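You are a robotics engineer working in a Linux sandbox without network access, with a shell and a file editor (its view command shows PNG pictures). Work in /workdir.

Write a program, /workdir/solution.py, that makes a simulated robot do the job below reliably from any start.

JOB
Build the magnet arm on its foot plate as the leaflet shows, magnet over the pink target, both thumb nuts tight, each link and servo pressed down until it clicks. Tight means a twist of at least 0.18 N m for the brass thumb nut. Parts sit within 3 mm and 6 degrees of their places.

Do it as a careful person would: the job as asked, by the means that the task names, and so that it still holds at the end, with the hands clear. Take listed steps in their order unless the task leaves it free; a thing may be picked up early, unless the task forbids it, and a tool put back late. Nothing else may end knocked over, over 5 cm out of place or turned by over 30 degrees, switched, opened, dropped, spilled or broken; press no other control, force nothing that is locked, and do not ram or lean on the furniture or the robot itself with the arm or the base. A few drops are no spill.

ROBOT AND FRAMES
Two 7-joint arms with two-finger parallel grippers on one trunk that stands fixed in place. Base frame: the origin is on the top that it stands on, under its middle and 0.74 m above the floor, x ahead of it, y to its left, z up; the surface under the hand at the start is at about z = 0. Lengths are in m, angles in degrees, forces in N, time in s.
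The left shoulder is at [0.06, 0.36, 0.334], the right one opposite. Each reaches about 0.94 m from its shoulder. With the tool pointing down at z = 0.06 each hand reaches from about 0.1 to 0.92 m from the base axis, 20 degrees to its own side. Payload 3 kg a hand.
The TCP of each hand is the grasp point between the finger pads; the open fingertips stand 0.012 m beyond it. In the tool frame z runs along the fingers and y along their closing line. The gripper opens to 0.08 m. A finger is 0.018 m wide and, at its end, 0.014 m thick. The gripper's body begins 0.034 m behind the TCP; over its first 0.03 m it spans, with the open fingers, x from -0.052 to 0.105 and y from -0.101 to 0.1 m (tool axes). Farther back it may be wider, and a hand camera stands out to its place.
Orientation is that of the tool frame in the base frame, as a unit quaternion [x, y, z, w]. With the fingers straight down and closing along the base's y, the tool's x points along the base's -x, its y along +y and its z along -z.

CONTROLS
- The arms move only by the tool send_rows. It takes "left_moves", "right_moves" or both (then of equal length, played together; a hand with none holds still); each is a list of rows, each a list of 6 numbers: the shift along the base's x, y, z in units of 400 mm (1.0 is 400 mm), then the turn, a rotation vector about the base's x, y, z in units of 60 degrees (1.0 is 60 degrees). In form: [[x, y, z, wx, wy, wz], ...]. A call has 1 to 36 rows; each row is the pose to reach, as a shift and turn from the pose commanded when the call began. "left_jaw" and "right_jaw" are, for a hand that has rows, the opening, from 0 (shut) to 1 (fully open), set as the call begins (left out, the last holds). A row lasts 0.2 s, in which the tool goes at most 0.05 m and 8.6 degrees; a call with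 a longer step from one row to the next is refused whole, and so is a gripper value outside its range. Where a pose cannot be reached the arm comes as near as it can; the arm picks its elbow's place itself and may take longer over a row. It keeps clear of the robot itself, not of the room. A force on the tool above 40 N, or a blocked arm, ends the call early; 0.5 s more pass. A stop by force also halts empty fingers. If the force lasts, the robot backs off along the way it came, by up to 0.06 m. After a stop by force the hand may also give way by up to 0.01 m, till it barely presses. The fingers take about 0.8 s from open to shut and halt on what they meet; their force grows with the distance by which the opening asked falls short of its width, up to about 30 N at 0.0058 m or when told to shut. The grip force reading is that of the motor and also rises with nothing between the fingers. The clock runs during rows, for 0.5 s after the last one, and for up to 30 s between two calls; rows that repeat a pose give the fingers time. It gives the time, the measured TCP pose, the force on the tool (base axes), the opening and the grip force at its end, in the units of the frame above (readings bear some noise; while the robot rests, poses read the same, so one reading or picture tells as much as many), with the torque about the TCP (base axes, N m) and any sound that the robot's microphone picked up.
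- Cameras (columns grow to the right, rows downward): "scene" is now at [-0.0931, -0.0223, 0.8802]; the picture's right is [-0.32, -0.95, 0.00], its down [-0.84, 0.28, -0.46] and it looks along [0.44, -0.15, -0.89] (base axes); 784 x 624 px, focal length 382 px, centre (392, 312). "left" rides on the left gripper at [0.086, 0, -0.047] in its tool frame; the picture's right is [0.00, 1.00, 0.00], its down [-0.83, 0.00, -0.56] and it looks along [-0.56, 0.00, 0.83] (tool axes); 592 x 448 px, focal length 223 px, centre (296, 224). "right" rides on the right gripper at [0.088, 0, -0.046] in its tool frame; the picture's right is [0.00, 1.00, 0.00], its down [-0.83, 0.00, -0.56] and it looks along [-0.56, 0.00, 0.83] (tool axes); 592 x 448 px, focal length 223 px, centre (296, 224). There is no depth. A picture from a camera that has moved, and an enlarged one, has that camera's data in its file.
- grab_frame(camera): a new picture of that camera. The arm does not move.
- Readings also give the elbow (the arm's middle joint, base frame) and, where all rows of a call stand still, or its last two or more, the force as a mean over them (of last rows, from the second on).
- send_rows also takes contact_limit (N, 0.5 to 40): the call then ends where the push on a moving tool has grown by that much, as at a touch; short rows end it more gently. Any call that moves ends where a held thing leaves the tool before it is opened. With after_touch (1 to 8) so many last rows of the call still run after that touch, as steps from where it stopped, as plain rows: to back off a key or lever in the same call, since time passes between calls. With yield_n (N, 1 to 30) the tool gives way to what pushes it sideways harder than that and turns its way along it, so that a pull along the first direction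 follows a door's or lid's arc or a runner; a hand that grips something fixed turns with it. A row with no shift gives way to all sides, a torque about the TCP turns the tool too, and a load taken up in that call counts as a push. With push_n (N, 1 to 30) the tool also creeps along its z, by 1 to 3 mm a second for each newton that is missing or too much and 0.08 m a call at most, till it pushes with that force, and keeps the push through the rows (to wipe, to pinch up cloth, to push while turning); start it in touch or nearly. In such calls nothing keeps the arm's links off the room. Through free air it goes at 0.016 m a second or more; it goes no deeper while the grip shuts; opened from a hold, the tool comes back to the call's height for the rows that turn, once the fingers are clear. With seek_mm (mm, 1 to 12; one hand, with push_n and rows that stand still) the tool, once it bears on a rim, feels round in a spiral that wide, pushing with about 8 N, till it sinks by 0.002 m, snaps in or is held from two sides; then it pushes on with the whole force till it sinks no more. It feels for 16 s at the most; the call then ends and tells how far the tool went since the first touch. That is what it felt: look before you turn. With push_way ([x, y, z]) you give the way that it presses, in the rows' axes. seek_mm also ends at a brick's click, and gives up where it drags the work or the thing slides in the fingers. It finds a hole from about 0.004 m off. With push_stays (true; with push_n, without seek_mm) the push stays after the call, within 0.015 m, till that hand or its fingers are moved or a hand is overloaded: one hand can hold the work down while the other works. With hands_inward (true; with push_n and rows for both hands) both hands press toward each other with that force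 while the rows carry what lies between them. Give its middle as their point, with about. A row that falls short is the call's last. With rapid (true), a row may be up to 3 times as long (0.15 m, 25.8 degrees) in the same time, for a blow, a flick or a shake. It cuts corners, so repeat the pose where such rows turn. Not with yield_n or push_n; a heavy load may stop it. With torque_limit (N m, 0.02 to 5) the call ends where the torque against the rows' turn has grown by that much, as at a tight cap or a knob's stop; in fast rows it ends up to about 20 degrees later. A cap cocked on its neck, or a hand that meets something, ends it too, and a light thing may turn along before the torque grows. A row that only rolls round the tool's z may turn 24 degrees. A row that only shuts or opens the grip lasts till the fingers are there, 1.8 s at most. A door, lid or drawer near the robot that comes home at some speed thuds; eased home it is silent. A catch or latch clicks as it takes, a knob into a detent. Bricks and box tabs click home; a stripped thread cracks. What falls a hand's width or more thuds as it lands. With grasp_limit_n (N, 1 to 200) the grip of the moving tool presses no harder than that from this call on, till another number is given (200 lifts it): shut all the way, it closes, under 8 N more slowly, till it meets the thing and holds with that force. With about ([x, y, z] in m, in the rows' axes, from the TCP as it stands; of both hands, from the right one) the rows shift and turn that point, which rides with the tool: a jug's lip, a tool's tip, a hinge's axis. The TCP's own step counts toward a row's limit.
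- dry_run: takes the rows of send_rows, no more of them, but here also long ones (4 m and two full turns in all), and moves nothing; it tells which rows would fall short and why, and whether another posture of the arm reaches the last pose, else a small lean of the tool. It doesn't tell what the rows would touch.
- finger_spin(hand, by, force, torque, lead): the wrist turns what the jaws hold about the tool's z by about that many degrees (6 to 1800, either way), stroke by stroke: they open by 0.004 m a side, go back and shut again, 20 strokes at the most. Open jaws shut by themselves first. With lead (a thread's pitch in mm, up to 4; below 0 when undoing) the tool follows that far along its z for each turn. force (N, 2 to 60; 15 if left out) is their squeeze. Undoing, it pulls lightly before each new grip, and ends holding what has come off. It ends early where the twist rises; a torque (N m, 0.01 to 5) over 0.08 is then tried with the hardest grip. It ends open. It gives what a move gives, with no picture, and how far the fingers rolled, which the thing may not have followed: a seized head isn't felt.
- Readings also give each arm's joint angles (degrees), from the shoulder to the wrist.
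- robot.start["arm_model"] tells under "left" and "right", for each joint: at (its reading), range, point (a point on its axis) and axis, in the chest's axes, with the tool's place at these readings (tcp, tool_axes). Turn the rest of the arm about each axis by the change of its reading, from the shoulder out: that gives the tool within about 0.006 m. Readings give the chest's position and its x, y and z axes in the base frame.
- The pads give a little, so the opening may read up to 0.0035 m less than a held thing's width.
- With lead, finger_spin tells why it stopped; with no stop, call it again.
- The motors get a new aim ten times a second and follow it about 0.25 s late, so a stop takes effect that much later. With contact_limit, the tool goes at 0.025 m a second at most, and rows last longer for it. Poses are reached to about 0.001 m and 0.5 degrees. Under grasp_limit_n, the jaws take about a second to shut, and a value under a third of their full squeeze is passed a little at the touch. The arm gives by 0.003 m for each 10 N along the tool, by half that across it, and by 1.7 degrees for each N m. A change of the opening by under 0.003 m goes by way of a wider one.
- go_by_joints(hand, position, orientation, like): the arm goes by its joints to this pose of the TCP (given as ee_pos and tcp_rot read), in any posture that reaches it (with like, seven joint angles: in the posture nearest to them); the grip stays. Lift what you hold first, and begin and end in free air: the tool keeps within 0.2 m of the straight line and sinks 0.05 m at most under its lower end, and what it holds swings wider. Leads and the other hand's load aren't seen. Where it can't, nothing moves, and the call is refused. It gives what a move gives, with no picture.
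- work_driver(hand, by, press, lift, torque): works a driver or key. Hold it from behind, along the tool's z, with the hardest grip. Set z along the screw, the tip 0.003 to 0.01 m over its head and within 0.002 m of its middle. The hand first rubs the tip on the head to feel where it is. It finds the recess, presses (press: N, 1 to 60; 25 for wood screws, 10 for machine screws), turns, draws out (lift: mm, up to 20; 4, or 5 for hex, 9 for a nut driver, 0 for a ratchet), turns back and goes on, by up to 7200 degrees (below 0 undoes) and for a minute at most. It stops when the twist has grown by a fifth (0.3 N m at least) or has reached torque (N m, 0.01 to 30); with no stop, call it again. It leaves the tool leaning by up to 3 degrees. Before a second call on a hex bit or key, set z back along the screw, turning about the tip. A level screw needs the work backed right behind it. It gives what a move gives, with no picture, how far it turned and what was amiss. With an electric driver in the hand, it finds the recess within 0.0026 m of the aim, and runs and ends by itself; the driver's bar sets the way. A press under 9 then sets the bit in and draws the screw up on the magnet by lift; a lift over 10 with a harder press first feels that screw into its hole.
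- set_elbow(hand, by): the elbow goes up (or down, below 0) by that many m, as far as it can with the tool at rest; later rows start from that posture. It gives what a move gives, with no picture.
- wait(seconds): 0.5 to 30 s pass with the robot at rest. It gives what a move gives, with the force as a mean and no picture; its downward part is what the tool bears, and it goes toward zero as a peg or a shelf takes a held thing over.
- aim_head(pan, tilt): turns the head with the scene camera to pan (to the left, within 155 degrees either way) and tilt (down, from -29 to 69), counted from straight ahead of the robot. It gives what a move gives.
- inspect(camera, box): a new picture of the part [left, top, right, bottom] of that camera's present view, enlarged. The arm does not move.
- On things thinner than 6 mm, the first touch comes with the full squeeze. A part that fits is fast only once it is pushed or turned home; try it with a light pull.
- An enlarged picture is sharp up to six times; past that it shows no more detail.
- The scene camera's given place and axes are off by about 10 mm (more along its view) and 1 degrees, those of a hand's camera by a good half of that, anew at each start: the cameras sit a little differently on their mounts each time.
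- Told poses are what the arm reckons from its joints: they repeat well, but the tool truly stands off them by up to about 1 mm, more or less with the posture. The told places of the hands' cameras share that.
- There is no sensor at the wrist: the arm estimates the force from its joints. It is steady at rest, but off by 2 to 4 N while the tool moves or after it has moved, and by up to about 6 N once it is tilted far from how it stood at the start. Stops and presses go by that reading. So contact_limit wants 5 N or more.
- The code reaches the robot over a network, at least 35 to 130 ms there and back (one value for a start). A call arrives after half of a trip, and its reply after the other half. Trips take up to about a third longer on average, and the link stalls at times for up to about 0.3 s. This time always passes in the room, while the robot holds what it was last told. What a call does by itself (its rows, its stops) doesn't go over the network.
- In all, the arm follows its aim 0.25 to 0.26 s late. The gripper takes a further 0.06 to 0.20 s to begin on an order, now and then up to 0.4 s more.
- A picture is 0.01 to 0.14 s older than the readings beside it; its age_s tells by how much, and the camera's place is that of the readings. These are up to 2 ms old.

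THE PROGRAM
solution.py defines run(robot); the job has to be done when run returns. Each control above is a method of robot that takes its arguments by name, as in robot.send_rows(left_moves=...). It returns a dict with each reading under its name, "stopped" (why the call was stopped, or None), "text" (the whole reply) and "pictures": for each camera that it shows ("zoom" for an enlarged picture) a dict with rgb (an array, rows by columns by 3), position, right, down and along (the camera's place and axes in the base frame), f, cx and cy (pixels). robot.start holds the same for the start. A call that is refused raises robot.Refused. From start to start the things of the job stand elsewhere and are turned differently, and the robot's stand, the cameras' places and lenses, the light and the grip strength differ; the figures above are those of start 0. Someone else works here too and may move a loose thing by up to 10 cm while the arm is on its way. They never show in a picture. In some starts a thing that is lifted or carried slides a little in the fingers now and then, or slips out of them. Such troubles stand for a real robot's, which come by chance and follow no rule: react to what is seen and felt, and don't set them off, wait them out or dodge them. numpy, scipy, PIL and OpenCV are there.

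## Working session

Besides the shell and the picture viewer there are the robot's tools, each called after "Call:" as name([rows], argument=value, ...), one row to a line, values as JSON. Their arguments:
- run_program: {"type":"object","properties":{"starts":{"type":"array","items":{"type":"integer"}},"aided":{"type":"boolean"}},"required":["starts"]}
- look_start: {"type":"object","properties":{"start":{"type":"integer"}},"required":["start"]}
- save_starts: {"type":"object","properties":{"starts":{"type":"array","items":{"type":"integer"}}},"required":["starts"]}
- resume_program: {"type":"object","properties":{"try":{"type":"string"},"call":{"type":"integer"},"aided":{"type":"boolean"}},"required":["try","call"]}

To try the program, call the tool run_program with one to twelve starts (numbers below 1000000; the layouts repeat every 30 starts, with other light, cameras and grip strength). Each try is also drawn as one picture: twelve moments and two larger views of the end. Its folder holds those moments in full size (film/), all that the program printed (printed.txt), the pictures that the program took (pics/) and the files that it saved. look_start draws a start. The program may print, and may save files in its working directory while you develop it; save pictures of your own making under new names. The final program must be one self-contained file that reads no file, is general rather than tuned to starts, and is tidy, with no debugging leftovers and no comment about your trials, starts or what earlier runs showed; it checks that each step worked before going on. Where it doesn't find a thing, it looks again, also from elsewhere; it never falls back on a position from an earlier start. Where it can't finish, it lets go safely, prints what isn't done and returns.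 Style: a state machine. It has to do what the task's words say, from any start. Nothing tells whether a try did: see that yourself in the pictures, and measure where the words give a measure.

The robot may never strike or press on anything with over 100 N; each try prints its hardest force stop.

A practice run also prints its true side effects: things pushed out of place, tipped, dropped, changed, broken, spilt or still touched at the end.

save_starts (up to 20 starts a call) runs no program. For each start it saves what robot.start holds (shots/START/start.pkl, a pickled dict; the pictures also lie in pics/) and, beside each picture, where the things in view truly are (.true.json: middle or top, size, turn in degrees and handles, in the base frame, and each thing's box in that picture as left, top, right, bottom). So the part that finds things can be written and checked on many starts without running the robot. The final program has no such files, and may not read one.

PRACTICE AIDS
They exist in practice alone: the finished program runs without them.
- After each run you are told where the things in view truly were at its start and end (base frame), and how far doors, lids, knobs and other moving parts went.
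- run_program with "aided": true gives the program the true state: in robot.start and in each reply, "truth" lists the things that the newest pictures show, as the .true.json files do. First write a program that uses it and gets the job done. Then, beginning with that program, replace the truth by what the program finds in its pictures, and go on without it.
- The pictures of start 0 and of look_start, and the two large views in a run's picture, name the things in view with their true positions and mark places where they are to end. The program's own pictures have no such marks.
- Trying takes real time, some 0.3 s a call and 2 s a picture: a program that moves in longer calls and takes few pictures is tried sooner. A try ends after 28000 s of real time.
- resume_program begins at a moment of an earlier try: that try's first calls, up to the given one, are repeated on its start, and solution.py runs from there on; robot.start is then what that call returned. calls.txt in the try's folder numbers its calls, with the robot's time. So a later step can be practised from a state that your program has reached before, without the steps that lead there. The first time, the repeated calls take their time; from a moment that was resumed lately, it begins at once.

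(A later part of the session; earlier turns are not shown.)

```bash
cd /workdir; wc -l src/*; ls runs/044_start269 runs/044_start270; cat src/l_job.py
```

```text
     7 src/0_doc.txt
   113 src/a_geometry.py
   107 src/b_kinematics.py
   181 src/c_shapes.py
   384 src/d_parts.py
   178 src/e_fitting.py
    69 src/f_body.py
   212 src/g_rig.py
   307 src/h_space.py
   167 src/i_finding.py
   308 src/j_scene.py
   281 src/k_planner.py
   672 src/l_job.py
  2986 total
runs/044_start269:
calls.txt
film
film.png
pics
printed.txt
solution.py

runs/044_start270:
calls.txt
film
film.png
pics
printed.txt
solution.py
# ---------------------------------------------------------------- the job

PITCH = 0.8 * MM
TIGHT = 0.2
OVER_TABLE = 5 * MM
DIPS = MM * np.array([(0, 0, 0), (0, -1, 0), (0, 1, 0), (1, 0, 0), (-1, 0, 0), *product((-1.4, 1.4), (-1.4, 1.4), [0])])


class State(Enum):
    SURVEY = auto()
    CALIBRATE = auto()
    SEARCH = auto()
    CHOOSE = auto()
    APPROACH = auto()
    GRASP = auto()
    TUG = auto()
    ALIGN = auto()
    SET_DOWN = auto()
    INSERT = auto()
    PRESS = auto()
    TIGHTEN = auto()
    RELEASE = auto()
    RECOVER = auto()
    INSPECT = auto()
    GIVE_UP = auto()
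    DONE = auto()


class Job:
    """The state machine. Each state is the method of that name and returns the next state."""

    PATIENCE = 20

    def __init__(self, robot):
        self.rig, self.scene = Rig(robot), Scene()
        self.finder, self.planner = Finder(self.rig, self.scene), Planner(self.rig, self.scene)
        self.uncalibrated, self.head_sighting, self.mapped = list(self.rig.arms), None, False
        self.plan, self.focus, self.plate_headings = None, np.zeros(3), {}
        self.effort, self.trouble, self.troubled_state = Counter(), None, None
        self.clicks_before, self.tries, self.wrong_way_up = 0, 0, False

    @property
    def due(self):
        """The number of the step that is to be done next."""
        return len(self.scene.built)

    @property
    def at_end(self):
        """Whether that step is one at the end of the arm's overhang."""
        return self.due >= FIRST_AT_END

    def run(self, state=State.SURVEY):
        while state is not State.DONE:
            if state in (State.RECOVER, State.CHOOSE) and self.effort[self.due] > self.PATIENCE:
                state = State.GIVE_UP
            DEV[0].state(self, state)  #D
            try:
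                state = getattr(self, state.name.lower())()
            except Exception as trouble:
                DEV[0].log("TROUBLE", trouble)  #D
                DEV[0].error(trouble)  #D
                self.rig.report(f"trouble in {state.name}: {trouble}")
                self.trouble, self.troubled_state = trouble, state
                self.effort[self.due] += 1
                state = State.DONE if state is State.GIVE_UP else State.RECOVER

    def free_space(self, arm, without=()):
        """Parks the other arm and gives the space that this one may move in."""
        self.scene.space(self.rig.other(arm)).park()
        return self.scene.space(arm, without)

    def park_both(self):
        for arm in self.rig.arms:
            self.scene.space(arm).park()

    # ---- getting to know the table

    def survey(self):
        """Takes the arms out of the head's view and finds the leaflets, the wall and the foot plate."""
        head = self.rig.head
        for arm in self.rig.arms:
            if not arm.parked:
                arm.glide(raised(arm.pose, 0.08))
        self.park_both()
        head.aim((0, -15, 15)[self.effort[0] % 3], 62)
        self.finder.landmarks(head.lens)
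        for strip in self.finder.strips(-0.1):
            found = self.finder.identify(head, self.finder.ground(head, strip), PLATE, PLATE)
            if found:
                view, fit = found
                self.head_sighting = Sighting(view.told, inverse(view.pose) @ fit.pose, fit.weight)
                place = view.eye + (fit.pose[:3, 3] - view.eye) * view.eye[2] / (view.eye[2] - fit.pose[2, 3])
                self.scene.built = [Thing(PLATE, level(frame(place, fit.pose[:3, :3])))]
                return State.CALIBRATE
        raise Trouble("the foot plate is not to be seen")

    def calibrate(self):
        """Finds how a hand's camera sits on its mount, from pictures of the plate while the wrist turns."""
        arm, plate = self.uncalibrated[0], self.scene.built[0]
        space, sightings, guess = self.free_space(arm), [], plate.pose
        along = 0.05 + SIDES[arm.name] * (0.02 + 0.02 * (self.effort[1] % 3))
        for farther, wrist in ((0.09, -45), (0, -45), (0, 75), (0, -165)):
            spot = carry(guess, (along + SIDES[arm.name] * farther, 0, 0.16))
            joints = space.nearest_posture(tool_down(spot, 180), PARKED)
            if joints is None:
                continue
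            joints[6] = wrist
            space.travel(arm.kinematics.pose(joints), joints)
            view = arm.look(plate.corners, 0.02)
            for shifts in [(0, 0)], product((-0.015, 0, 0.015), (-0.012, 0.012)):
                fit = best_fit(view, PLATE, [plate.pose @ frame((x, y, 0)) for x, y in shifts], 0.012,
                               lambda pose: stiffness(pose, (15, 15, 15), (2, 2, 3)), arm.blinkers())
                if fit.score > 0.62:
                    break
            DEV[0].found(arm, view, PLATE, fit)  #D
            if fit.score > 0.55:
                sightings.append(Sighting(view.told, inverse(view.pose) @ fit.pose, fit.weight))
                first = len(self.uncalibrated) == len(self.rig.arms)
                arm.correction, plate.pose = reconcile(sightings, guess, 0.015 if first else 0.004)
        if len(sightings) < 3:
            raise Trouble(f"the {arm.name} camera does not show the foot plate well")
        self.uncalibrated.remove(arm)
        self.plate_headings[arm] = heading(plate.pose)
        if self.uncalibrated:
            return State.CALIBRATE
        head = self.rig.head
        head.correction = reconcile([self.head_sighting], plate.pose, 0.0005)[0]
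        self.park_both()
        self.finder.landmarks(head.look())
        self.focus = plate.middle
        return State.SEARCH

    def look_out(self, spot, facing, height=0.38):
        """Brings a hand's camera over the table to look at a spot, and returns that arm or None."""
        options = []
        for space in self.planner.spaces(()):
            for yaw in facing + np.arange(-150, 181, 30):
                pose = tool_down(spot + height * UP, yaw) @ frame((0.37 * height, 0, 0))
                joints, cost = space.postures(pose)
                if len(joints) and space.hand_room(pose, 0.08) > 0.03:
                    options.append((cost.min() + abs(yaw - facing) / 12, space, pose, joints[cost.argmin()]))
        if not options:
            return None
        _, space, pose, joints = min(options, key=lambda option: option[0])
        self.free_space(space.arm).travel(pose, joints)
        space.arm.jaws(0.08)
        return space.arm

    def views(self):
        """Cameras with their pictures of the table: of a hand that is out, of the head, then from more and more places.
        A thing for which there was no plan is first looked at from near by."""
        if self.troubled_state is State.CHOOSE:
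            self.look_out(self.focus * (1, 1, 0), 90 * self.effort[self.due], 0.26)
        for arm in self.rig.arms:
            if not arm.parked:
                yield arm, arm.look()
        self.park_both()
        for strip in self.finder.strips(self.focus[1]):
            yield self.rig.head, strip
        spots = [np.array([x, y, 0]) for x in (0.14, 0.36) for y in np.arange(self.scene.walls.side + 0.14, 0.5, 0.22)]
        spots.sort(key=lambda spot: math.dist(spot, self.focus))
        rounds = [(self.focus * (0, 1, 0) + (0.3, 0.13 * side, 0), 25 * side) for side in SIDES.values()]
        for spot, facing in rounds + [(spot, facing) for facing in (0, 180) for spot in spots]:
            arm = self.look_out(spot, facing)
            if arm:
                yield arm, arm.look()

    def search(self):
        """Looks for the missing parts: everywhere for the one that is due, a little for the others.
        The first time it also maps what else stands on the table."""
        scene, hand_views, kind = self.scene, 0, STEPS[self.due].kind

        def found():
            return any(thing.kind is kind for thing in scene.loose)

        for camera, view in self.views() if scene.missing() else ():
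            with suppress(Trouble):
                self.finder.scan(camera, view)
            hand_views += camera is not self.rig.head
            enough = 2 if not scene.missing() else 4 if self.mapped else 12
            if found() and (hand_views >= enough or (self.mapped and not scene.missing())):
                break
        if not self.mapped:
            self.finder.map_clutter()
            self.mapped = True
        if not found():
            scene.fallen.update(scene.missing())
            scene.loose = [thing for thing in scene.loose if thing.kind in (BLOCK, CORE)]
            self.effort[self.due] += 8
            raise Trouble(f"the {kind.name} is not to be found")
        return State.CHOOSE

    # ---- moving one part

    def choose(self):
        self.plan, self.wrong_way_up = None, False
        if self.due == len(STEPS) or self.rig.loosened:
            return State.INSPECT
        due = [thing for thing in self.scene.loose if thing.kind is STEPS[self.due].kind]
        if not due:
            return State.SEARCH
        self.effort[self.due] += 1
        self.plan, self.tries = self.planner.next_plan(due), 0
        self.focus = (self.plan.thing if self.plan else due[0]).middle
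        if not self.plan:
            self.scene.forget(due[0])
            self.effort[self.due] += 2
            raise Trouble(f"no hand can bring the {due[0].kind.name} to its seat")
        DEV[0].plan(self.plan)  #D
        self.rig.report(self.plan)
        return State.APPROACH

    def pick_access(self, space):
        thing, grip = self.plan.thing, self.plan.grip
        access = space.approach(thing, grip)
        if not access:
            raise Trouble(f"there is no room to grasp the {thing.kind.name}")
        return thing.pose @ grip.pose, access

    def locate(self, view, reach, doubt=False):
        """Measures the planned thing's pose anew."""
        thing = self.plan.thing
        fit = self.finder.refit(self.plan.arm, view, thing, reach, doubt)
        DEV[0].found(self.plan.arm, view, thing.kind, fit)  #D
        if fit.score < 0.4:
            self.scene.forget(thing)
            raise Mishap(f"the {thing.kind.name} is not where it was")
        thing.pose = fit.pose
        thing.laid()

    def approach(self):
        """Brings the open hand over the thing, making sure that it and its neighbours are still there."""
        arm, thing, grip = self.plan.arm, self.plan.thing, self.plan.grip
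        self.free_space(arm)
        pose, access = self.pick_access(self.scene.space(arm, [thing]))
        arm.jaws(grip.opening)
        self.scene.space(arm).travel(access.far, access.joints)
        known = len(self.scene.loose)
        self.finder.drop_the_moved(arm, arm.look())
        if len(self.scene.loose) < known:
            raise Mishap("something on the table has been moved")
        self.locate(arm.look(thing.corners, 0.015), 0.006, doubt=True)
        if gap(pose, thing.pose @ grip.pose)[1] > 20:
            return State.CHOOSE
        pose, access = self.pick_access(self.scene.space(arm, [thing]))
        if not (self.scene.space(arm, [thing]).can_glide(pose) and arm.can_reach(pose)):
            raise Trouble(f"the {arm.name} hand cannot get to the {thing.kind.name} this way")
        self.plan.retreat = unit(access.far[:3, 3] - pose[:3, 3])
        arm.glide(frame(0.04 * self.plan.retreat) @ pose, 0.1)
        self.locate(arm.look(thing.corners, 0.008), 0.003)
        return State.GRASP

    def grasp(self):
        arm, thing, grip = self.plan.arm, self.plan.thing, self.plan.grip
        pose = thing.pose @ grip.pose
        arm.glide(frame(0.032 * self.plan.retreat) @ pose, 0.1)
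        arm.shift(arm.way_to(pose), 0.025, contact_limit=9)
        DEV[0].pose("down", arm, pose)  #D
        self.scene.forget(thing)
        if gap(arm.pose, pose)[0] > 3 * MM:
            raise Trouble(f"the fingers met something over the {thing.kind.name}")
        if grip.loose:
            return State.TUG
        self.clicks_before = self.rig.clicks
        arm.jaws(0)
        DEV[0].pose("shut", arm, pose, grip.width)  #D
        if not -2.5 * MM < arm.width - grip.width < 1.5 * MM:
            raise Trouble(f"the fingers did not close well on the {thing.kind.name}")
        arm.load = Load(thing.kind, inverse(grip.pose), grip.width)
        if self.plan.step and self.scene.has_entered(thing):
            self.plan.goal = min(thing.kind.alike(self.plan.goal), key=lambda seat: gap(seat, thing.pose)[1])
            self.plan.goal[:2, 3] = thing.pose[:2, 3]
            return self.fastening
        self.plan.retreat = None
        arm.shift(lift_of(thing.kind) * UP, 0.06)
        return State.ALIGN

    def tug(self):
        """Draws a loosely held thing along the table, lets it go and looks for it again."""
        plan, arm = self.plan, self.plan.arm
        lifted, end = raised(arm.pose, tug_lift(plan.thing)), plan.goal @ plan.grip.pose
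        drawn = frame((end - lifted)[:3, 3] * (1, 1, 0)) @ lifted
        try:
            arm.stay(7, jaw=0, grasp_limit_n=8)
            DEV[0].pose("shut", arm, arm.pose, plan.grip.width)  #D
            for pose in lifted, drawn, raised(end, (4 if gap(lifted, end)[1] > 5 else 1) * MM):
                if arm.shift(arm.way_to(pose), 0.025, contact_limit=9):
                    break
            DEV[0].pose("tugged", arm, plan.goal @ plan.grip.pose)  #D
        finally:
            arm.stay(4, jaw=max(arm.width + 0.01, plan.grip.opening), grasp_limit_n=200)
        self.leave(plan)
        return State.SEARCH

    def share_seen(self, tool):
        """How much of the seat the camera would see past the fingers and their load, from a pose of the tool."""
        arm, parent = self.plan.arm, self.scene.built[self.plan.step.on]
        lens = arm.lens_at(tool)
        points = carry(parent.pose, parent.shape.seen_from(carry(inverse(parent.pose), lens.eye), 3)[1])
        points = points[np.linalg.norm(points - self.mouth, axis=1) < 0.05]
        blockers = arm.blinkers(tool) + [Thing(arm.load.kind, tool @ arm.load.pose)]
        seen = lens.shows(lens.pixels(points), 10) & ~hidden_by(blockers, points, lens.eye)
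        return seen.sum() / max(1, len(points))

    def sight_line(self):
        """A tool pose over the goal, and its posture, from which the camera sees the seat well; another at each try."""
        plan, arm, pose = self.plan, self.plan.arm, self.tool_at_goal()
        space, above = self.scene.space(arm, snug=True), raised(pose, plan.hover)
        access = space.access(raised(pose, plan.short if plan.step else OVER_TABLE), above, arm.width)
        if not access:
< truncated lines 340-405 >
...l_at_goal(self):
        return self.plan.goal @ inverse(self.plan.arm.load.pose)

    def align(self):
        """Carries the part over its goal and measures both in one picture."""
        arm, step = self.plan.arm, self.plan.step
        self.tries += 1
        self.scene.space(arm).travel(*self.sight_line())
        points = arm.held.corners
        if step:
            near = self.scene.built[step.on].corners
            points = np.r_[points, near[np.linalg.norm(near - self.mouth, axis=1) < 0.075]]
        view = arm.look(points, 0.01)
        self.measure_load(view)
        if not step:
            return State.SET_DOWN
        self.measure_seat(view)
        return State.INSERT

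    def let_go(self, thing):
        """Opens the hand and draws it off a thing: straight up if that is clear, else back along the fingers."""
        arm, opening = self.plan.arm, self.plan.grip.opening
        arm.load = None
        arm.jaws(opening)
        arm.glide(raised(arm.pose, 0.05) if thing.is_open_above(arm.pose, opening) else backed(arm.pose, 0.04), 0.08)

    def lower(self, height):
        """Lowers the held part until it is some way over its goal, ready to stop at a touch."""
        arm = self.plan.arm
        arm.glide(raised(self.tool_at_goal(), max(height, min(self.height(), height + 0.025))), 0.08)
        if arm.shift(arm.way_to(raised(self.tool_at_goal(), height)), 0.025, contact_limit=8):
            raise Trouble(f"the {arm.load.kind.name} met something on its way down")

    def set_down(self):
        plan, arm = self.plan, self.plan.arm
        self.lower(0.008)
        arm.shift(arm.way_to(raised(self.tool_at_goal(), -2 * MM)), 0.015, contact_limit=6)
        DEV[0].pose("set", arm, self.tool_at_goal())  #D
        if self.height() > 4 * MM:
            raise Trouble(f"the {arm.load.kind.name} met something over the table")
        plan.thing = Thing(arm.load.kind, plan.settled).laid()
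        self.let_go(plan.thing)
        self.scene.loose.append(plan.thing)
        self.locate(arm.look(plan.thing.corners, 0.012), 0.005)
        return State.CHOOSE

    def height(self):
        """How far the held part still stands over its goal."""
        return self.plan.arm.held.pose[2, 3] - self.plan.goal[2, 3]

    @property
    def fastening(self):
        return State.TIGHTEN if self.plan.step.finish is Finish.TIGHTEN else State.PRESS

    def is_in(self):
        """Whether the held part has passed the mouth of its seat."""
        step = self.plan.step
        return self.clicked() or self.height() < (step.depth - (8 if step.finish is Finish.WEIGHT else 2.5)) * MM

    def gently(self, speed):
        """A speed for going down into a seat. A leaning hand gives way less, so at the overhang's end it creeps."""
        return 0.004 if self.at_end and lean(self.plan.arm.pose) > 35 else speed

    def dip(self, aside, **feeling):
        """Lowers the held part from just over the mouth of its seat, pushes lightly if it bears on the rim,
        and tells whether it is in."""
        arm, step = self.plan.arm, self.plan.step
        over = frame(aside) @ raised(self.tool_at_goal(), (step.depth + 3) * MM)
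        arm.glide(over, 0.05)
        arm.trim(over, arm.load.pose[:3, 3])
        DEV[0].seat("over", self)  #D
        arm.shift(-(13 if step.finish is Finish.WEIGHT else 9) * MM * UP, self.gently(0.008), contact_limit=6)
        DEV[0].seat("mouth", self)  #D
        if not self.is_in() and step.finish is not Finish.WEIGHT:
            arm.stay(2 if feeling else 6, push_n=8, push_way=[0, 0, -1], **feeling)
            DEV[0].seat("seek", self)  #D
        return self.is_in()

    def insert(self):
        """Brings the part into the mouth of its seat. The hand may feel round on the rim for the way in, except at
        the end of the overhang: that would be dragged off, so the part is dipped at one place after another."""
        arm, step = self.plan.arm, self.plan.step
        if self.rig.loosened:
            raise Trouble("a joint of the arm has come loose")
        arm.glide(raised(self.tool_at_goal(), self.plan.hover), 0.1)
        self.lower((step.depth + 8) * MM)
        self.measure_load(arm.look(arm.held.corners, 0.008))
        self.clicks_before = self.rig.clicks
        if not (any(map(self.dip, DIPS)) if self.at_end else self.dip(DIPS[0], seek_mm=3)):
            raise Trouble(f"the {step.kind.name} does not find its way in")
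        return self.fastening

    def clicked(self):
        return self.rig.clicks > self.clicks_before

    def slide(self, height):
        """Slides the held part down to some height over its seat, or until it bears."""
        if self.height() > max(MM, height + 2 * MM) and not self.clicked():
            self.plan.arm.shift((height - self.height()) * UP, self.gently(0.02), contact_limit=6)
            DEV[0].seat("slide", self)  #D

    def snap_home(self):
        """Presses the part down, ever harder, until it clicks. A stiff hand that is stopped by the snap itself would
        tug at the joints below, so the last bit is left to a steady push. Where no click is heard, a light pull tells
        whether the part is fast all the same; one that was found up on the arm may have clicked before."""
        arm, step = self.plan.arm, self.plan.step
        self.slide((-3 if self.at_end and lean(arm.pose) < 35 else 5) * MM)
        for share in (0.4, 0.7, 1, 1):
            if not self.clicked():
                arm.stay(7, push_n=share * step.force, push_way=[0, 0, -1])
                DEV[0].seat(f"push{share}", self)  #D
        home, may_be_reversed = self.height() < 2 * MM, step.kind.reversible and step.kind in self.scene.fallen
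        if self.clicked() or (home and self.plan.thing.perched and not may_be_reversed):
            return
        if not (home and arm.shift(6 * MM * UP, 0.005, contact_limit=5)):
            self.wrong_way_up = home and may_be_reversed
            raise Trouble(f"the {step.kind.name} does not click")

    def press(self):
        """Brings the part all the way home."""
        arm, step = self.plan.arm, self.plan.step
        if step.finish is Finish.CLICK:
            self.snap_home()
        elif step.finish is Finish.PUSH:
            self.slide(-3 * MM)
            arm.stay(8, push_n=step.force, push_way=[0, 0, -1])
            DEV[0].seat("push", self)  #D
            if self.height() > 3.5 * MM:
                raise Trouble(f"the {step.kind.name} does not go all the way in")
        else:
            self.slide(self.plan.short - MM)
            if self.height() > (step.depth - 35) * MM:
                raise Trouble(f"the {step.kind.name} does not slide in")
        return State.RELEASE

    def regrip_nut(self, centre):
        """Takes the nut afresh, with the fingers straight down and the wrist wound back."""
        arm, grip = self.plan.arm, self.plan.grip
        arm.jaws(grip.width + 5 * MM)
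        if lean(arm.pose) > 1:
            arm.glide(tool_down(centre, heading(arm.pose)), 0.05)
        arm.roll(-max(10, arm.wrist_room()[1]))
        arm.glide(tool_down(centre, heading(arm.pose)), 0.05)
        arm.jaws(0)
        if abs(arm.width - grip.width) > 2.5 * MM:
            raise Trouble("the fingers have lost the nut")

    def knurl(self):
        """The fit of the nut on its stud, with the true turn of its knurl."""
        arm, nut = self.plan.arm, Thing(NUT, raised(self.plan.goal, MM))
        return self.measure_built(arm, arm.look(nut.corners, 0.008), nut)

    def nut_holds(self):
        """Whether the nut takes the twist that is asked for, and then stands still while the fingers slide on it.
        The twist alone is read too roughly. A nut that follows the fingers shifts its knurl by half a tooth."""
        arm, tooth = self.plan.arm, 360 / NUT.folds
        if "torque" not in arm.roll(30, 2.5, torque_limit=TIGHT):
            return False
        before = self.knurl()
        arm.roll(1.5 * tooth, 10)
        after = self.knurl()
        turned = (after.spin - before.spin + tooth / 2) % tooth - tooth / 2
        DEV[0].log("   knurl", turned, before.score, after.score)  #D
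        return min(before.score, after.score) > 0.5 and abs(turned) < 0.22 * tooth

    def tighten(self):
        """Screws the nut down with strokes of the wrist, as tight as the fingers can turn it."""
        arm, grip = self.plan.arm, self.plan.grip
        centre, seated = (arm.held.pose @ grip.pose)[:3, 3], (self.plan.goal @ grip.pose)[2, 3]
        arm.load, resists = None, False
        if lean(arm.pose) > 2 or math.dist(arm.pose[:2, 3], centre[:2]) > 1.5 * MM:
            self.regrip_nut(centre)
        for _ in range(24):
            if resists and self.nut_holds():
                arm.roll(max(10, arm.wrist_room()[0]), 12, torque_limit=4 * TIGHT)
                DEV[0].pose("tight", arm, arm.pose)  #D
                return State.RELEASE
            room = arm.wrist_room()[0]
            resists = "torque" in arm.roll(max(10, room), sink=0.7 * MM, torque_limit=TIGHT)
            centre[2] = max(seated, centre[2] - PITCH * (room - arm.wrist_room()[0]) / 360)
            DEV[0].pose("stroke", arm, tool_down(centre, heading(arm.pose)), room - arm.wrist_room()[0], arm.joints)  #D
            self.regrip_nut(centre)
        raise Trouble("the nut does not get tight")

    def release(self):
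        """Lets go and looks whether the part sits in its seat."""
        arm, step = self.plan.arm, self.plan.step
        thing = Thing(step.kind, self.plan.goal)
        if step.kind is CORE:
            thing.pose = frame(thing.pose[:3, 3]) @ turn("z", heading(arm.held.pose))
        self.let_go(thing)
        fit = self.measure_built(arm, arm.look(thing.corners, 0.01), thing)
        off = fit.pose[:3, 3] - thing.pose[:3, 3]
        if fit.score < 0.36 or abs(off[2]) > 3.5 * MM or math.hypot(*off[:2]) > (3.5 + 2.5 * self.at_end) * MM:
            raise Trouble(f"the {step.kind.name} does not sit in its seat")
        self.scene.built.append(Thing(step.kind, self.scene.seat(self.due)))
        return State.CHOOSE

    # ---- trouble, and the end

    def way_back(self):
        """A plan that sets the held part down as it lay: at its old place on the table, or else in a clearing."""
        thing, arm = self.plan.thing, self.plan.arm
        places = [] if thing.in_block or thing.floor > 0.015 else [thing.pose]
        places += [thing.kind.grounded(frame(clearing) @ turn("z", yaw) @ frame(-thing.middle) @ thing.pose)
                   for clearing, yaw in product(self.planner.clearings(thing) or [thing.middle], (0, 90, -90, 180))]
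        space = self.scene.space(arm, snug=True)

        def within_reach(place):
            tool = place @ inverse(arm.load.pose)
            return space.access(raised(tool, OVER_TABLE), raised(tool, hover_over(None)), arm.width)

        place = next(filter(within_reach, places), places[0])
        settled = thing.kind.reversed(place) if self.wrong_way_up else place
        return replace(self.plan, goal=place, settled=settled, step=None, short=0.0)

    def back_out(self):
        """Lifts the held part off its goal to try again, or to set it down and take it anew if that is of no use."""
        plan, arm = self.plan, self.plan.arm
        if math.dist(arm.held.pose[:2, 3], plan.goal[:2, 3]) < 0.02 and self.height() < plan.hover - 0.005:
            held_fast = arm.shift((plan.hover - self.height()) * UP, 0.025, contact_limit=2 + 4 * min(self.tries, 4))
            if held_fast and plan.step and self.height() < plan.step.depth * MM:
                self.tries += 1
                return self.fastening
        if self.rig.loosened or self.wrong_way_up or (self.tries >= 3 and not plan.thing.in_block):
            self.planner.dislike(plan)
            self.plan, self.tries = self.way_back(), 0
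        return State.ALIGN

    def leave(self, plan, touched=True):
        """Drops a plan: opens its hand and takes it up, away from whatever lies under it."""
        arm, self.plan = plan.arm, None
        if touched:
            self.scene.fallen.add(plan.thing.kind)
            self.focus = arm.pose[:3, 3] * (1, 1, 0)
        if arm.parked:
            return
        arm.jaws(max(arm.width, plan.grip.opening))
        if plan.retreat is not None and lean(arm.pose) > 20:
            arm.shift(0.04 * plan.retreat, 0.025, contact_limit=10)
        arm.shift(0.03 * UP, 0.025, contact_limit=10)
        for pose in self.scene.space(arm).exits(arm.pose, arm.joints)[:3][-1][0][1:]:
            arm.glide(pose, 0.1)

    def recover(self):
        """Backs out of whatever went wrong and goes on from where things stand."""
        plan = self.plan
        if plan and plan.arm.load:
            return self.back_out()
        if plan:
            self.planner.dislike(plan, 0.25 if isinstance(self.trouble, Mishap) else 1)
            self.leave(plan, self.troubled_state is not State.APPROACH)
        if not self.scene.built:
            return State.SURVEY
        return State.CALIBRATE if self.uncalibrated else State.SEARCH if self.due < len(STEPS) else State.INSPECT

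    def inspect(self):
        """Takes the hands away and looks whether the arm still stands as it was built.
        If a joint was heard to come loose, the parts that are gone from its top are due again,
        and those that are left on top are pressed home anew."""
        head, built = self.rig.head, self.scene.built
        self.park_both()
        view = head.look(np.concatenate([thing.corners for thing in built]), 0.01)

        def astray(thing):
            return self.measure_built(head, view, thing, 0.005).score < 0.33

        if self.rig.loosened:
            while len(built) >= FIRST_FRAIL and astray(built[-1]):
                self.scene.fallen.add(built.pop().kind)
            self.scene.doubt_top()
            self.rig.loosened = False
        if self.due < len(STEPS):
            return State.SEARCH
        names = [thing.kind.name for thing in built if thing.kind in (YELLOW_LINK, BRACKET) and astray(thing)]
        print("Not in place at the end: " + ", ".join(names) if names else "The magnet arm is built.")
        return State.DONE

    def give_up(self):
        """Tells what is not done, sets down what is held and takes the hands away."""
        undone = [step.kind.name for step in STEPS[max(1, self.due):]] or ["taking the hands away"]
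        print(f"Stopped because {self.trouble or 'no move helped'}. Not done: {', '.join(undone)}.")
        if self.plan and self.plan.arm.load:
            with suppress(Trouble):
                self.plan = self.way_back()
                self.align()
                self.set_down()
        if self.plan and self.plan.arm.load:
            with suppress(Trouble):
                self.plan.arm.shift(-self.plan.arm.held.floor * UP, 0.025, contact_limit=5)
                self.let_go(self.plan.arm.held)
        self.park_both()
        return State.DONE


def run(robot):
    Job(robot).run()
```

```bash
cd /workdir; cat src/k_planner.py
```

```text
# ---------------------------------------------------------------- choosing hands, grips and places

@dataclass
class Plan:
    """A hand takes a thing to a goal: the seat of a step, or (with no step) a place on the table."""
    thing: Thing
    arm: Arm
    grip: Grip
    goal: np.ndarray
    settled: np.ndarray
    step: Step | None
    cost: float
    short: float = 0.0
    pick_cost: float = 0.0
    retreat: np.ndarray | None = None

    def __str__(self):
        deed = "seats" if self.step else "tugs" if self.grip.loose else "moves"
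        x, y, _ = self.thing.middle
        return f"the {self.arm.name} hand {deed} the {self.thing.kind.name} from ({x:.3f}, {y:.3f})"

    @property
    def hover(self):
        """How high over its goal the thing is looked at."""
        return hover_over(self.step)


def hover_over(step):
    return max(0.06, step.depth * MM + 0.03) if step else 0.04


def first(plans):
    return next(filter(None, plans), None)


def cheapest(plans, among=None):
    return min(islice(filter(None, plans), among), key=lambda plan: plan.cost, default=None)


def easier(plan, than):
    return plan if plan and plan.cost < than.cost - 12 else None


class Planner:
    """Decides what to move next. Plans that went wrong are liked less from then on."""

    def __init__(self, rig, scene):
        self.rig, self.scene = rig, scene
        self.failures, self.bad_places, self.random = [], [], np.random.default_rng(0)

    def spaces(self, without, until=0, snug=False):
        return [self.scene.space(arm, without, until, 0.5 * MM, snug) for arm in self.rig.arms]

    def dislike(self, plan, blame=1.0):
        self.failures.append((plan, blame))
        if blame == 1 and not plan.step:
            self.bad_places.append(plan.goal[:3, 3])

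    def setback(self, arm, thing, grip):
        """How much less a grip is liked after this hand's failures with the part, above all with like poses."""
        total = 0.0
        for plan, blame in self.failures:
            if plan.arm is arm and plan.thing.kind is thing.kind:
                distance, angle = gap(thing.pose @ grip.pose, plan.thing.pose @ plan.grip.pose)
                total += blame * (2 + 4 * (grip is plan.grip) + 8 * blame * (distance < 0.035 and angle < 40))
        return total

    def picks(self, thing, grips, spaces, bound, useful=bool):
        """The ways to take a thing, each with its cost, as long as one could still cost less than bound()."""
        poses = {grip: thing.pose @ grip.pose for grip in grips}
        costs = {grip: grip.cost + lean(pose) / 10 for grip, pose in poses.items()
                 if lean(pose) < 62 and table_room(pose, grip.opening) > 0 and useful(grip)}
        for grip in sorted(costs, key=costs.get):
            if costs[grip] > bound():
                return
            for space in spaces:
                access = space.approach(thing, grip)
                if access:
                    cost = costs[grip] + access.cost + self.setback(space.arm, thing, grip)
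                    if not (grip.loose or self.scene.has_entered(thing)):
                        cost += space.lift_cost(poses[grip], access.joints, grip, thing.kind)
                    if cost < math.inf:
                        yield space, grip, cost

    def pick_cost(self, thing, until=0, without=(), useful=bool):
        least, spaces = math.inf, self.spaces([thing, *without], until)
        for *_, cost in islice(self.picks(thing, thing.grips, spaces, lambda: least - 8, useful), 20):
            least = min(least, cost)
        return least

    def transfer(self, thing, goals, step, spaces, spaces_at_goal):
        """The best plan that takes a thing to one of the goals(grip), or None."""
        best, compared, at_goal = None, 0, dict(zip(spaces, spaces_at_goal))

        def bound():
            return best.cost if best else math.inf

        for space, grip, cost in self.picks(thing, thing.grips, spaces, lambda: bound() - 9, goals):
            for goal in goals(grip):
                pose = goal.pose @ grip.pose
                total = cost + goal.cost + lean(pose) / 10
                stroke = raised(pose, goal.short), raised(pose, hover_over(step))
                access = total < bound() and at_goal[space].access(*stroke, grip.opening)
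                if access and total + access.cost < bound():
                    total += access.cost
                    best = Plan(thing, space.arm, grip, goal.pose, goal.settled, step, total, goal.short, cost)
            compared += bool(best)
            if compared > 16:
                break
        return best

    def seat_is_free(self, thing, without=()):
        """Whether a hand will have room at a thing's seat, for a nut all the way round."""
        number = self.scene.step_of(thing)
        step, seats = STEPS[number], thing.kind.alike(self.scene.seat(number))
        spaces, grips = self.spaces([thing, *without], number, True), [grip for grip in thing.kind.grips if grip.seats]
        if step.finish is Finish.TIGHTEN:
            return min(spaces[0].hand_room(seat @ grips[0].pose, grips[0].width + 8 * MM) for seat in seats) > MM
        return any(space.access(seat @ grip.pose, raised(seat @ grip.pose, hover_over(step)), grip.opening)
                   for grip, seat, space in product(grips, seats, spaces))

    def install(self, thing, without=()):
        """The best plan that takes a thing straight to its seat when its step is due, or None."""
        number = self.scene.step_of(thing)
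        seats = thing.kind.alike(self.scene.seat(number))
        shorts = [0] + [short for short in (8, 16, 32) if not thing.upright and short < STEPS[number].depth - 30]

        def goals(grip):
            return [Goal(seat, seat, short / 4, short * MM) for short, seat in product(shorts, seats)
                    if grip.seats and lean(seat @ grip.pose) < 78]

        spaces = [self.spaces([thing, *without], number, snug) for snug in (False, True)]
        return self.transfer(thing, goals, STEPS[number], *spaces)

    def neighbours(self, thing, place):
        """The other parts near a place that could be moved, the nearest first."""
        distance = {other: math.dist(other.middle[:2], place[:2]) for other in self.scene.loose
                    if other is not thing and other.kind is not BLOCK and not other.in_block and not other.perched}
        return [other for other in sorted(distance, key=distance.get) if distance[other] < 0.2]

    def seat_neighbours(self, thing):
        return self.neighbours(thing, self.scene.seat(self.scene.step_of(thing))[:3, 3])

    def places(self, thing):
        """Places on the table for a thing, how far it stays clear of all else there, and how little each is liked:
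        they should be roomy, near it, and not near the tower, the walls or the arms' feet."""
        scene, places = self.scene, Ground.PLACES[::10, ::10].reshape(-1, 3)
        obstacles = np.r_[scene.obstacles([thing]), scene.obstacles([thing], len(STEPS)), MAST, self.rig.feet]
        taken = (~grown(scene.bare, 12) | (Ground.X[:, None] < 0.06)).astype(np.uint8)
        for x, y, _, radius in obstacles[obstacles[:, 2] < 0.3]:
            cv2.circle(taken, (round((y - Ground.Y[0]) / Ground.CELL), round((x - Ground.X[0]) / Ground.CELL)),
                       math.ceil(radius / Ground.CELL), 1, -1)
        room = cv2.distanceTransform(1 - taken, cv2.DIST_L2, 5)[::10, ::10].ravel() * Ground.CELL - thing.shape.radius
        cost = 0.06 * np.linalg.norm(places - thing.middle, axis=1) - np.minimum(room, 0.09)
        cost += 0.5 * np.maximum(0, 0.2 - scene.walls.room(places))
        shunned = [(arm.kinematics.shoulder, 0.28) for arm in self.rig.arms] + [(scene.built[0].pose[:3, 3], 0.17)]
        for centre, radius in shunned:
            cost += 0.5 * np.maximum(0, radius - np.linalg.norm(places[:, :2] - centre[:2], axis=1))
        order = np.argsort(cost)
        return places[order], room[order], cost[order]

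    def clearings(self, thing):
        """The best free places for a thing, well apart from each other and from those that did not work."""
        places, room, _ = self.places(thing)
        passed, chosen = [thing.middle] + self.bad_places, []
        for place in places[room > 0.01]:
            if len(chosen) < 12 and min(math.dist(place[:2], other[:2]) for other in passed + chosen) > 0.05:
                chosen.append(place)
        return chosen

    def prospect(self, thing, ignored):
        """The cost of a thing's next move: to its seat or, if it has fallen over, to a less tilted rest."""
        plan, rests = self.install(thing, ignored), thing.kind.rests_up_to(tilt(thing.pose) - 7)
        return min(plan.cost if plan else math.inf, self.pick_cost(
            thing, 0, ignored, lambda grip: any(thing.kind.landing(grip, rest) for rest in rests)))

    def move_to(self, thing, place, rest, spaces, ignored):
        """A plan that lays a thing in a rest at a place, turned so that it can go on from there; or None."""
        turns = [frame(place) @ turn("z", heading(thing.pose) + yaw) for yaw in range(0, 360, 30)]
        twins = [np.eye(4)] + [turn("z", 180)] * (thing.kind.folds == 2 and rest == 0)

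        def goals(grip):
            landing = thing.kind.landing(grip, rest)
            return [landing.moved(motion) for motion in turns] if landing else []

        found = []
        for _ in range(4):
            plan = self.transfer(thing, goals, None, spaces, spaces)
            if not plan:
                break
            onward = self.prospect(Thing(thing.kind, plan.settled).laid(), ignored)
            if onward < math.inf:
                found.append(replace(plan, cost=plan.cost + max(0, onward - 15)))
            if onward < 22:
                break
            used = plan.settled @ inverse(thing.kind.landing(plan.grip, rest).settled)
            turns = [motion for motion in turns if min(gap(motion @ twin, used)[1] for twin in twins) > 45]
        return cheapest(found)

    def relocation(self, thing, righting=-10, order=1):
        """A plan that moves a thing to a clearing, where it lies less tilted by `righting` degrees or more; or None.
        The least tilted rests are tried first, or with `order` -1 last."""
        rests = thing.kind.rests_up_to(tilt(thing.pose) - righting)[::order]
        if not rests or self.pick_cost(thing) == math.inf:
            return None
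        spaces, places = self.spaces([thing]), self.clearings(thing)
        ignored = [thing] + ([] if self.seat_is_free(thing) else self.seat_neighbours(thing))
        return first(cheapest((self.move_to(thing, place, rest, spaces, ignored) for place in places), 3)
                     for rest in rests)

    def tug(self, thing):
        """A plan that drags a thing out of a tight spot to a better place nearby, and tips it if it lies askew."""
        places, _, costs = self.places(thing)
        shifts, askew = (places - thing.middle) * (1, 1, 0), (tilt(thing.pose) + 45) % 90 - 45
        tip = math.copysign(0.3, askew) * (abs(askew) > 20) * unit(np.cross(thing.pose[:3, 2], UP))
        tipping = frame(thing.middle) @ twist(np.r_[0, 0, 0, tip]) @ frame(-thing.middle)
        tipped = thing.kind.grounded(tipping @ thing.pose)
        distance = np.linalg.norm(shifts, axis=1)
        better = tip.any() | ((distance > 0.025) & (costs < costs[distance.argmin()] - 0.008))
        wanted = np.flatnonzero((distance < 0.22) & better)
        wanted = wanted[np.sort(thinned(shifts[wanted], 0.035))]
        best, grips = None, thing.loose_grips(self.random)
        for space, grip, cost in islice(self.picks(thing, grips, self.spaces([thing]), lambda: 30), 60):
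            joints = space.approach(thing, grip).joints
            for shift, extra in zip(shifts[wanted], 200 * (costs[wanted] - costs.min())):
                if best and cost + extra > best.cost:
                    break
                if space.can_tug(thing, grip, joints, shift):
                    goal = frame(shift) @ tipped
                    if space.hand_room(raised(goal @ grip.pose, tug_lift(thing)), grip.opening) < 0:
                        goal, extra = thing.kind.grounded(frame(shift) @ thing.pose), extra + 15
                    best = cheapest([best, Plan(thing, space.arm, grip, goal, goal, None, cost + extra)])
        return best

    def make_room(self, near, helps):
        """A plan that moves one of some parts, or the first of several, whose going helps; or None."""
        groups = [[other] for other in near] + [near[:count] for count in range(2, len(near) + 1)]
        return first(first(map(self.relocation, group)) for group in groups if helps(group))

    def make_room_at(self, thing):
        stuck = self.pick_cost(thing) == math.inf
        return self.make_room(self.neighbours(thing, thing.middle), lambda group: (
            self.pick_cost(thing, 0, group) < math.inf if stuck else self.install(thing, group)))

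    def rescue(self):
        """A plan that moves a part which the growing arm would soon put out of reach, or None."""
        for thing in self.scene.loose:
            number = self.scene.step_of(thing)
            if len(self.scene.built) < number < len(STEPS) and not thing.perched:
                later = self.pick_cost(thing, number)
                if later > 18 and self.pick_cost(thing) < later - 6:
                    plan = self.relocation(thing)
                    if plan:
                        return plan
        return None

    def options(self, due):
        """Plans for the parts that are due (None where there is no such plan), the best sort first."""
        due = [thing for thing in due if self.scene.over_seat(thing) < math.inf] or due
        yield self.rescue()
        if not self.seat_is_free(due[0]):
            yield self.make_room(self.seat_neighbours(due[0]), partial(self.seat_is_free, due[0]))
        standing, lying = [thing for thing in due if thing.upright], [thing for thing in due if not thing.upright]
        plan = (cheapest(map(self.install, standing)) or first(self.relocation(thing, 7) for thing in lying)
                or cheapest(map(self.install, lying)) or first(map(self.relocation, due)))
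        if plan and plan.cost > 28 and plan.step and not self.scene.has_entered(plan.thing):
            yield easier(self.relocation(plan.thing), plan)
        if plan and plan.pick_cost > 28 and not self.scene.has_entered(plan.thing):
            yield None if plan.thing.upright else easier(self.relocation(plan.thing, order=-1), plan)
            yield easier(self.tug(plan.thing), plan)
        yield plan
        yield first(map(self.make_room_at, due))
        yield first(map(self.tug, due))

    def next_plan(self, due):
        """The best plan, with smaller margins around things only if there is no other; or None."""
        for self.scene.caution in (1.0, 0.3, 0.0):
            plan = first(self.options(due))
            if plan:
                return plan
        return None
```

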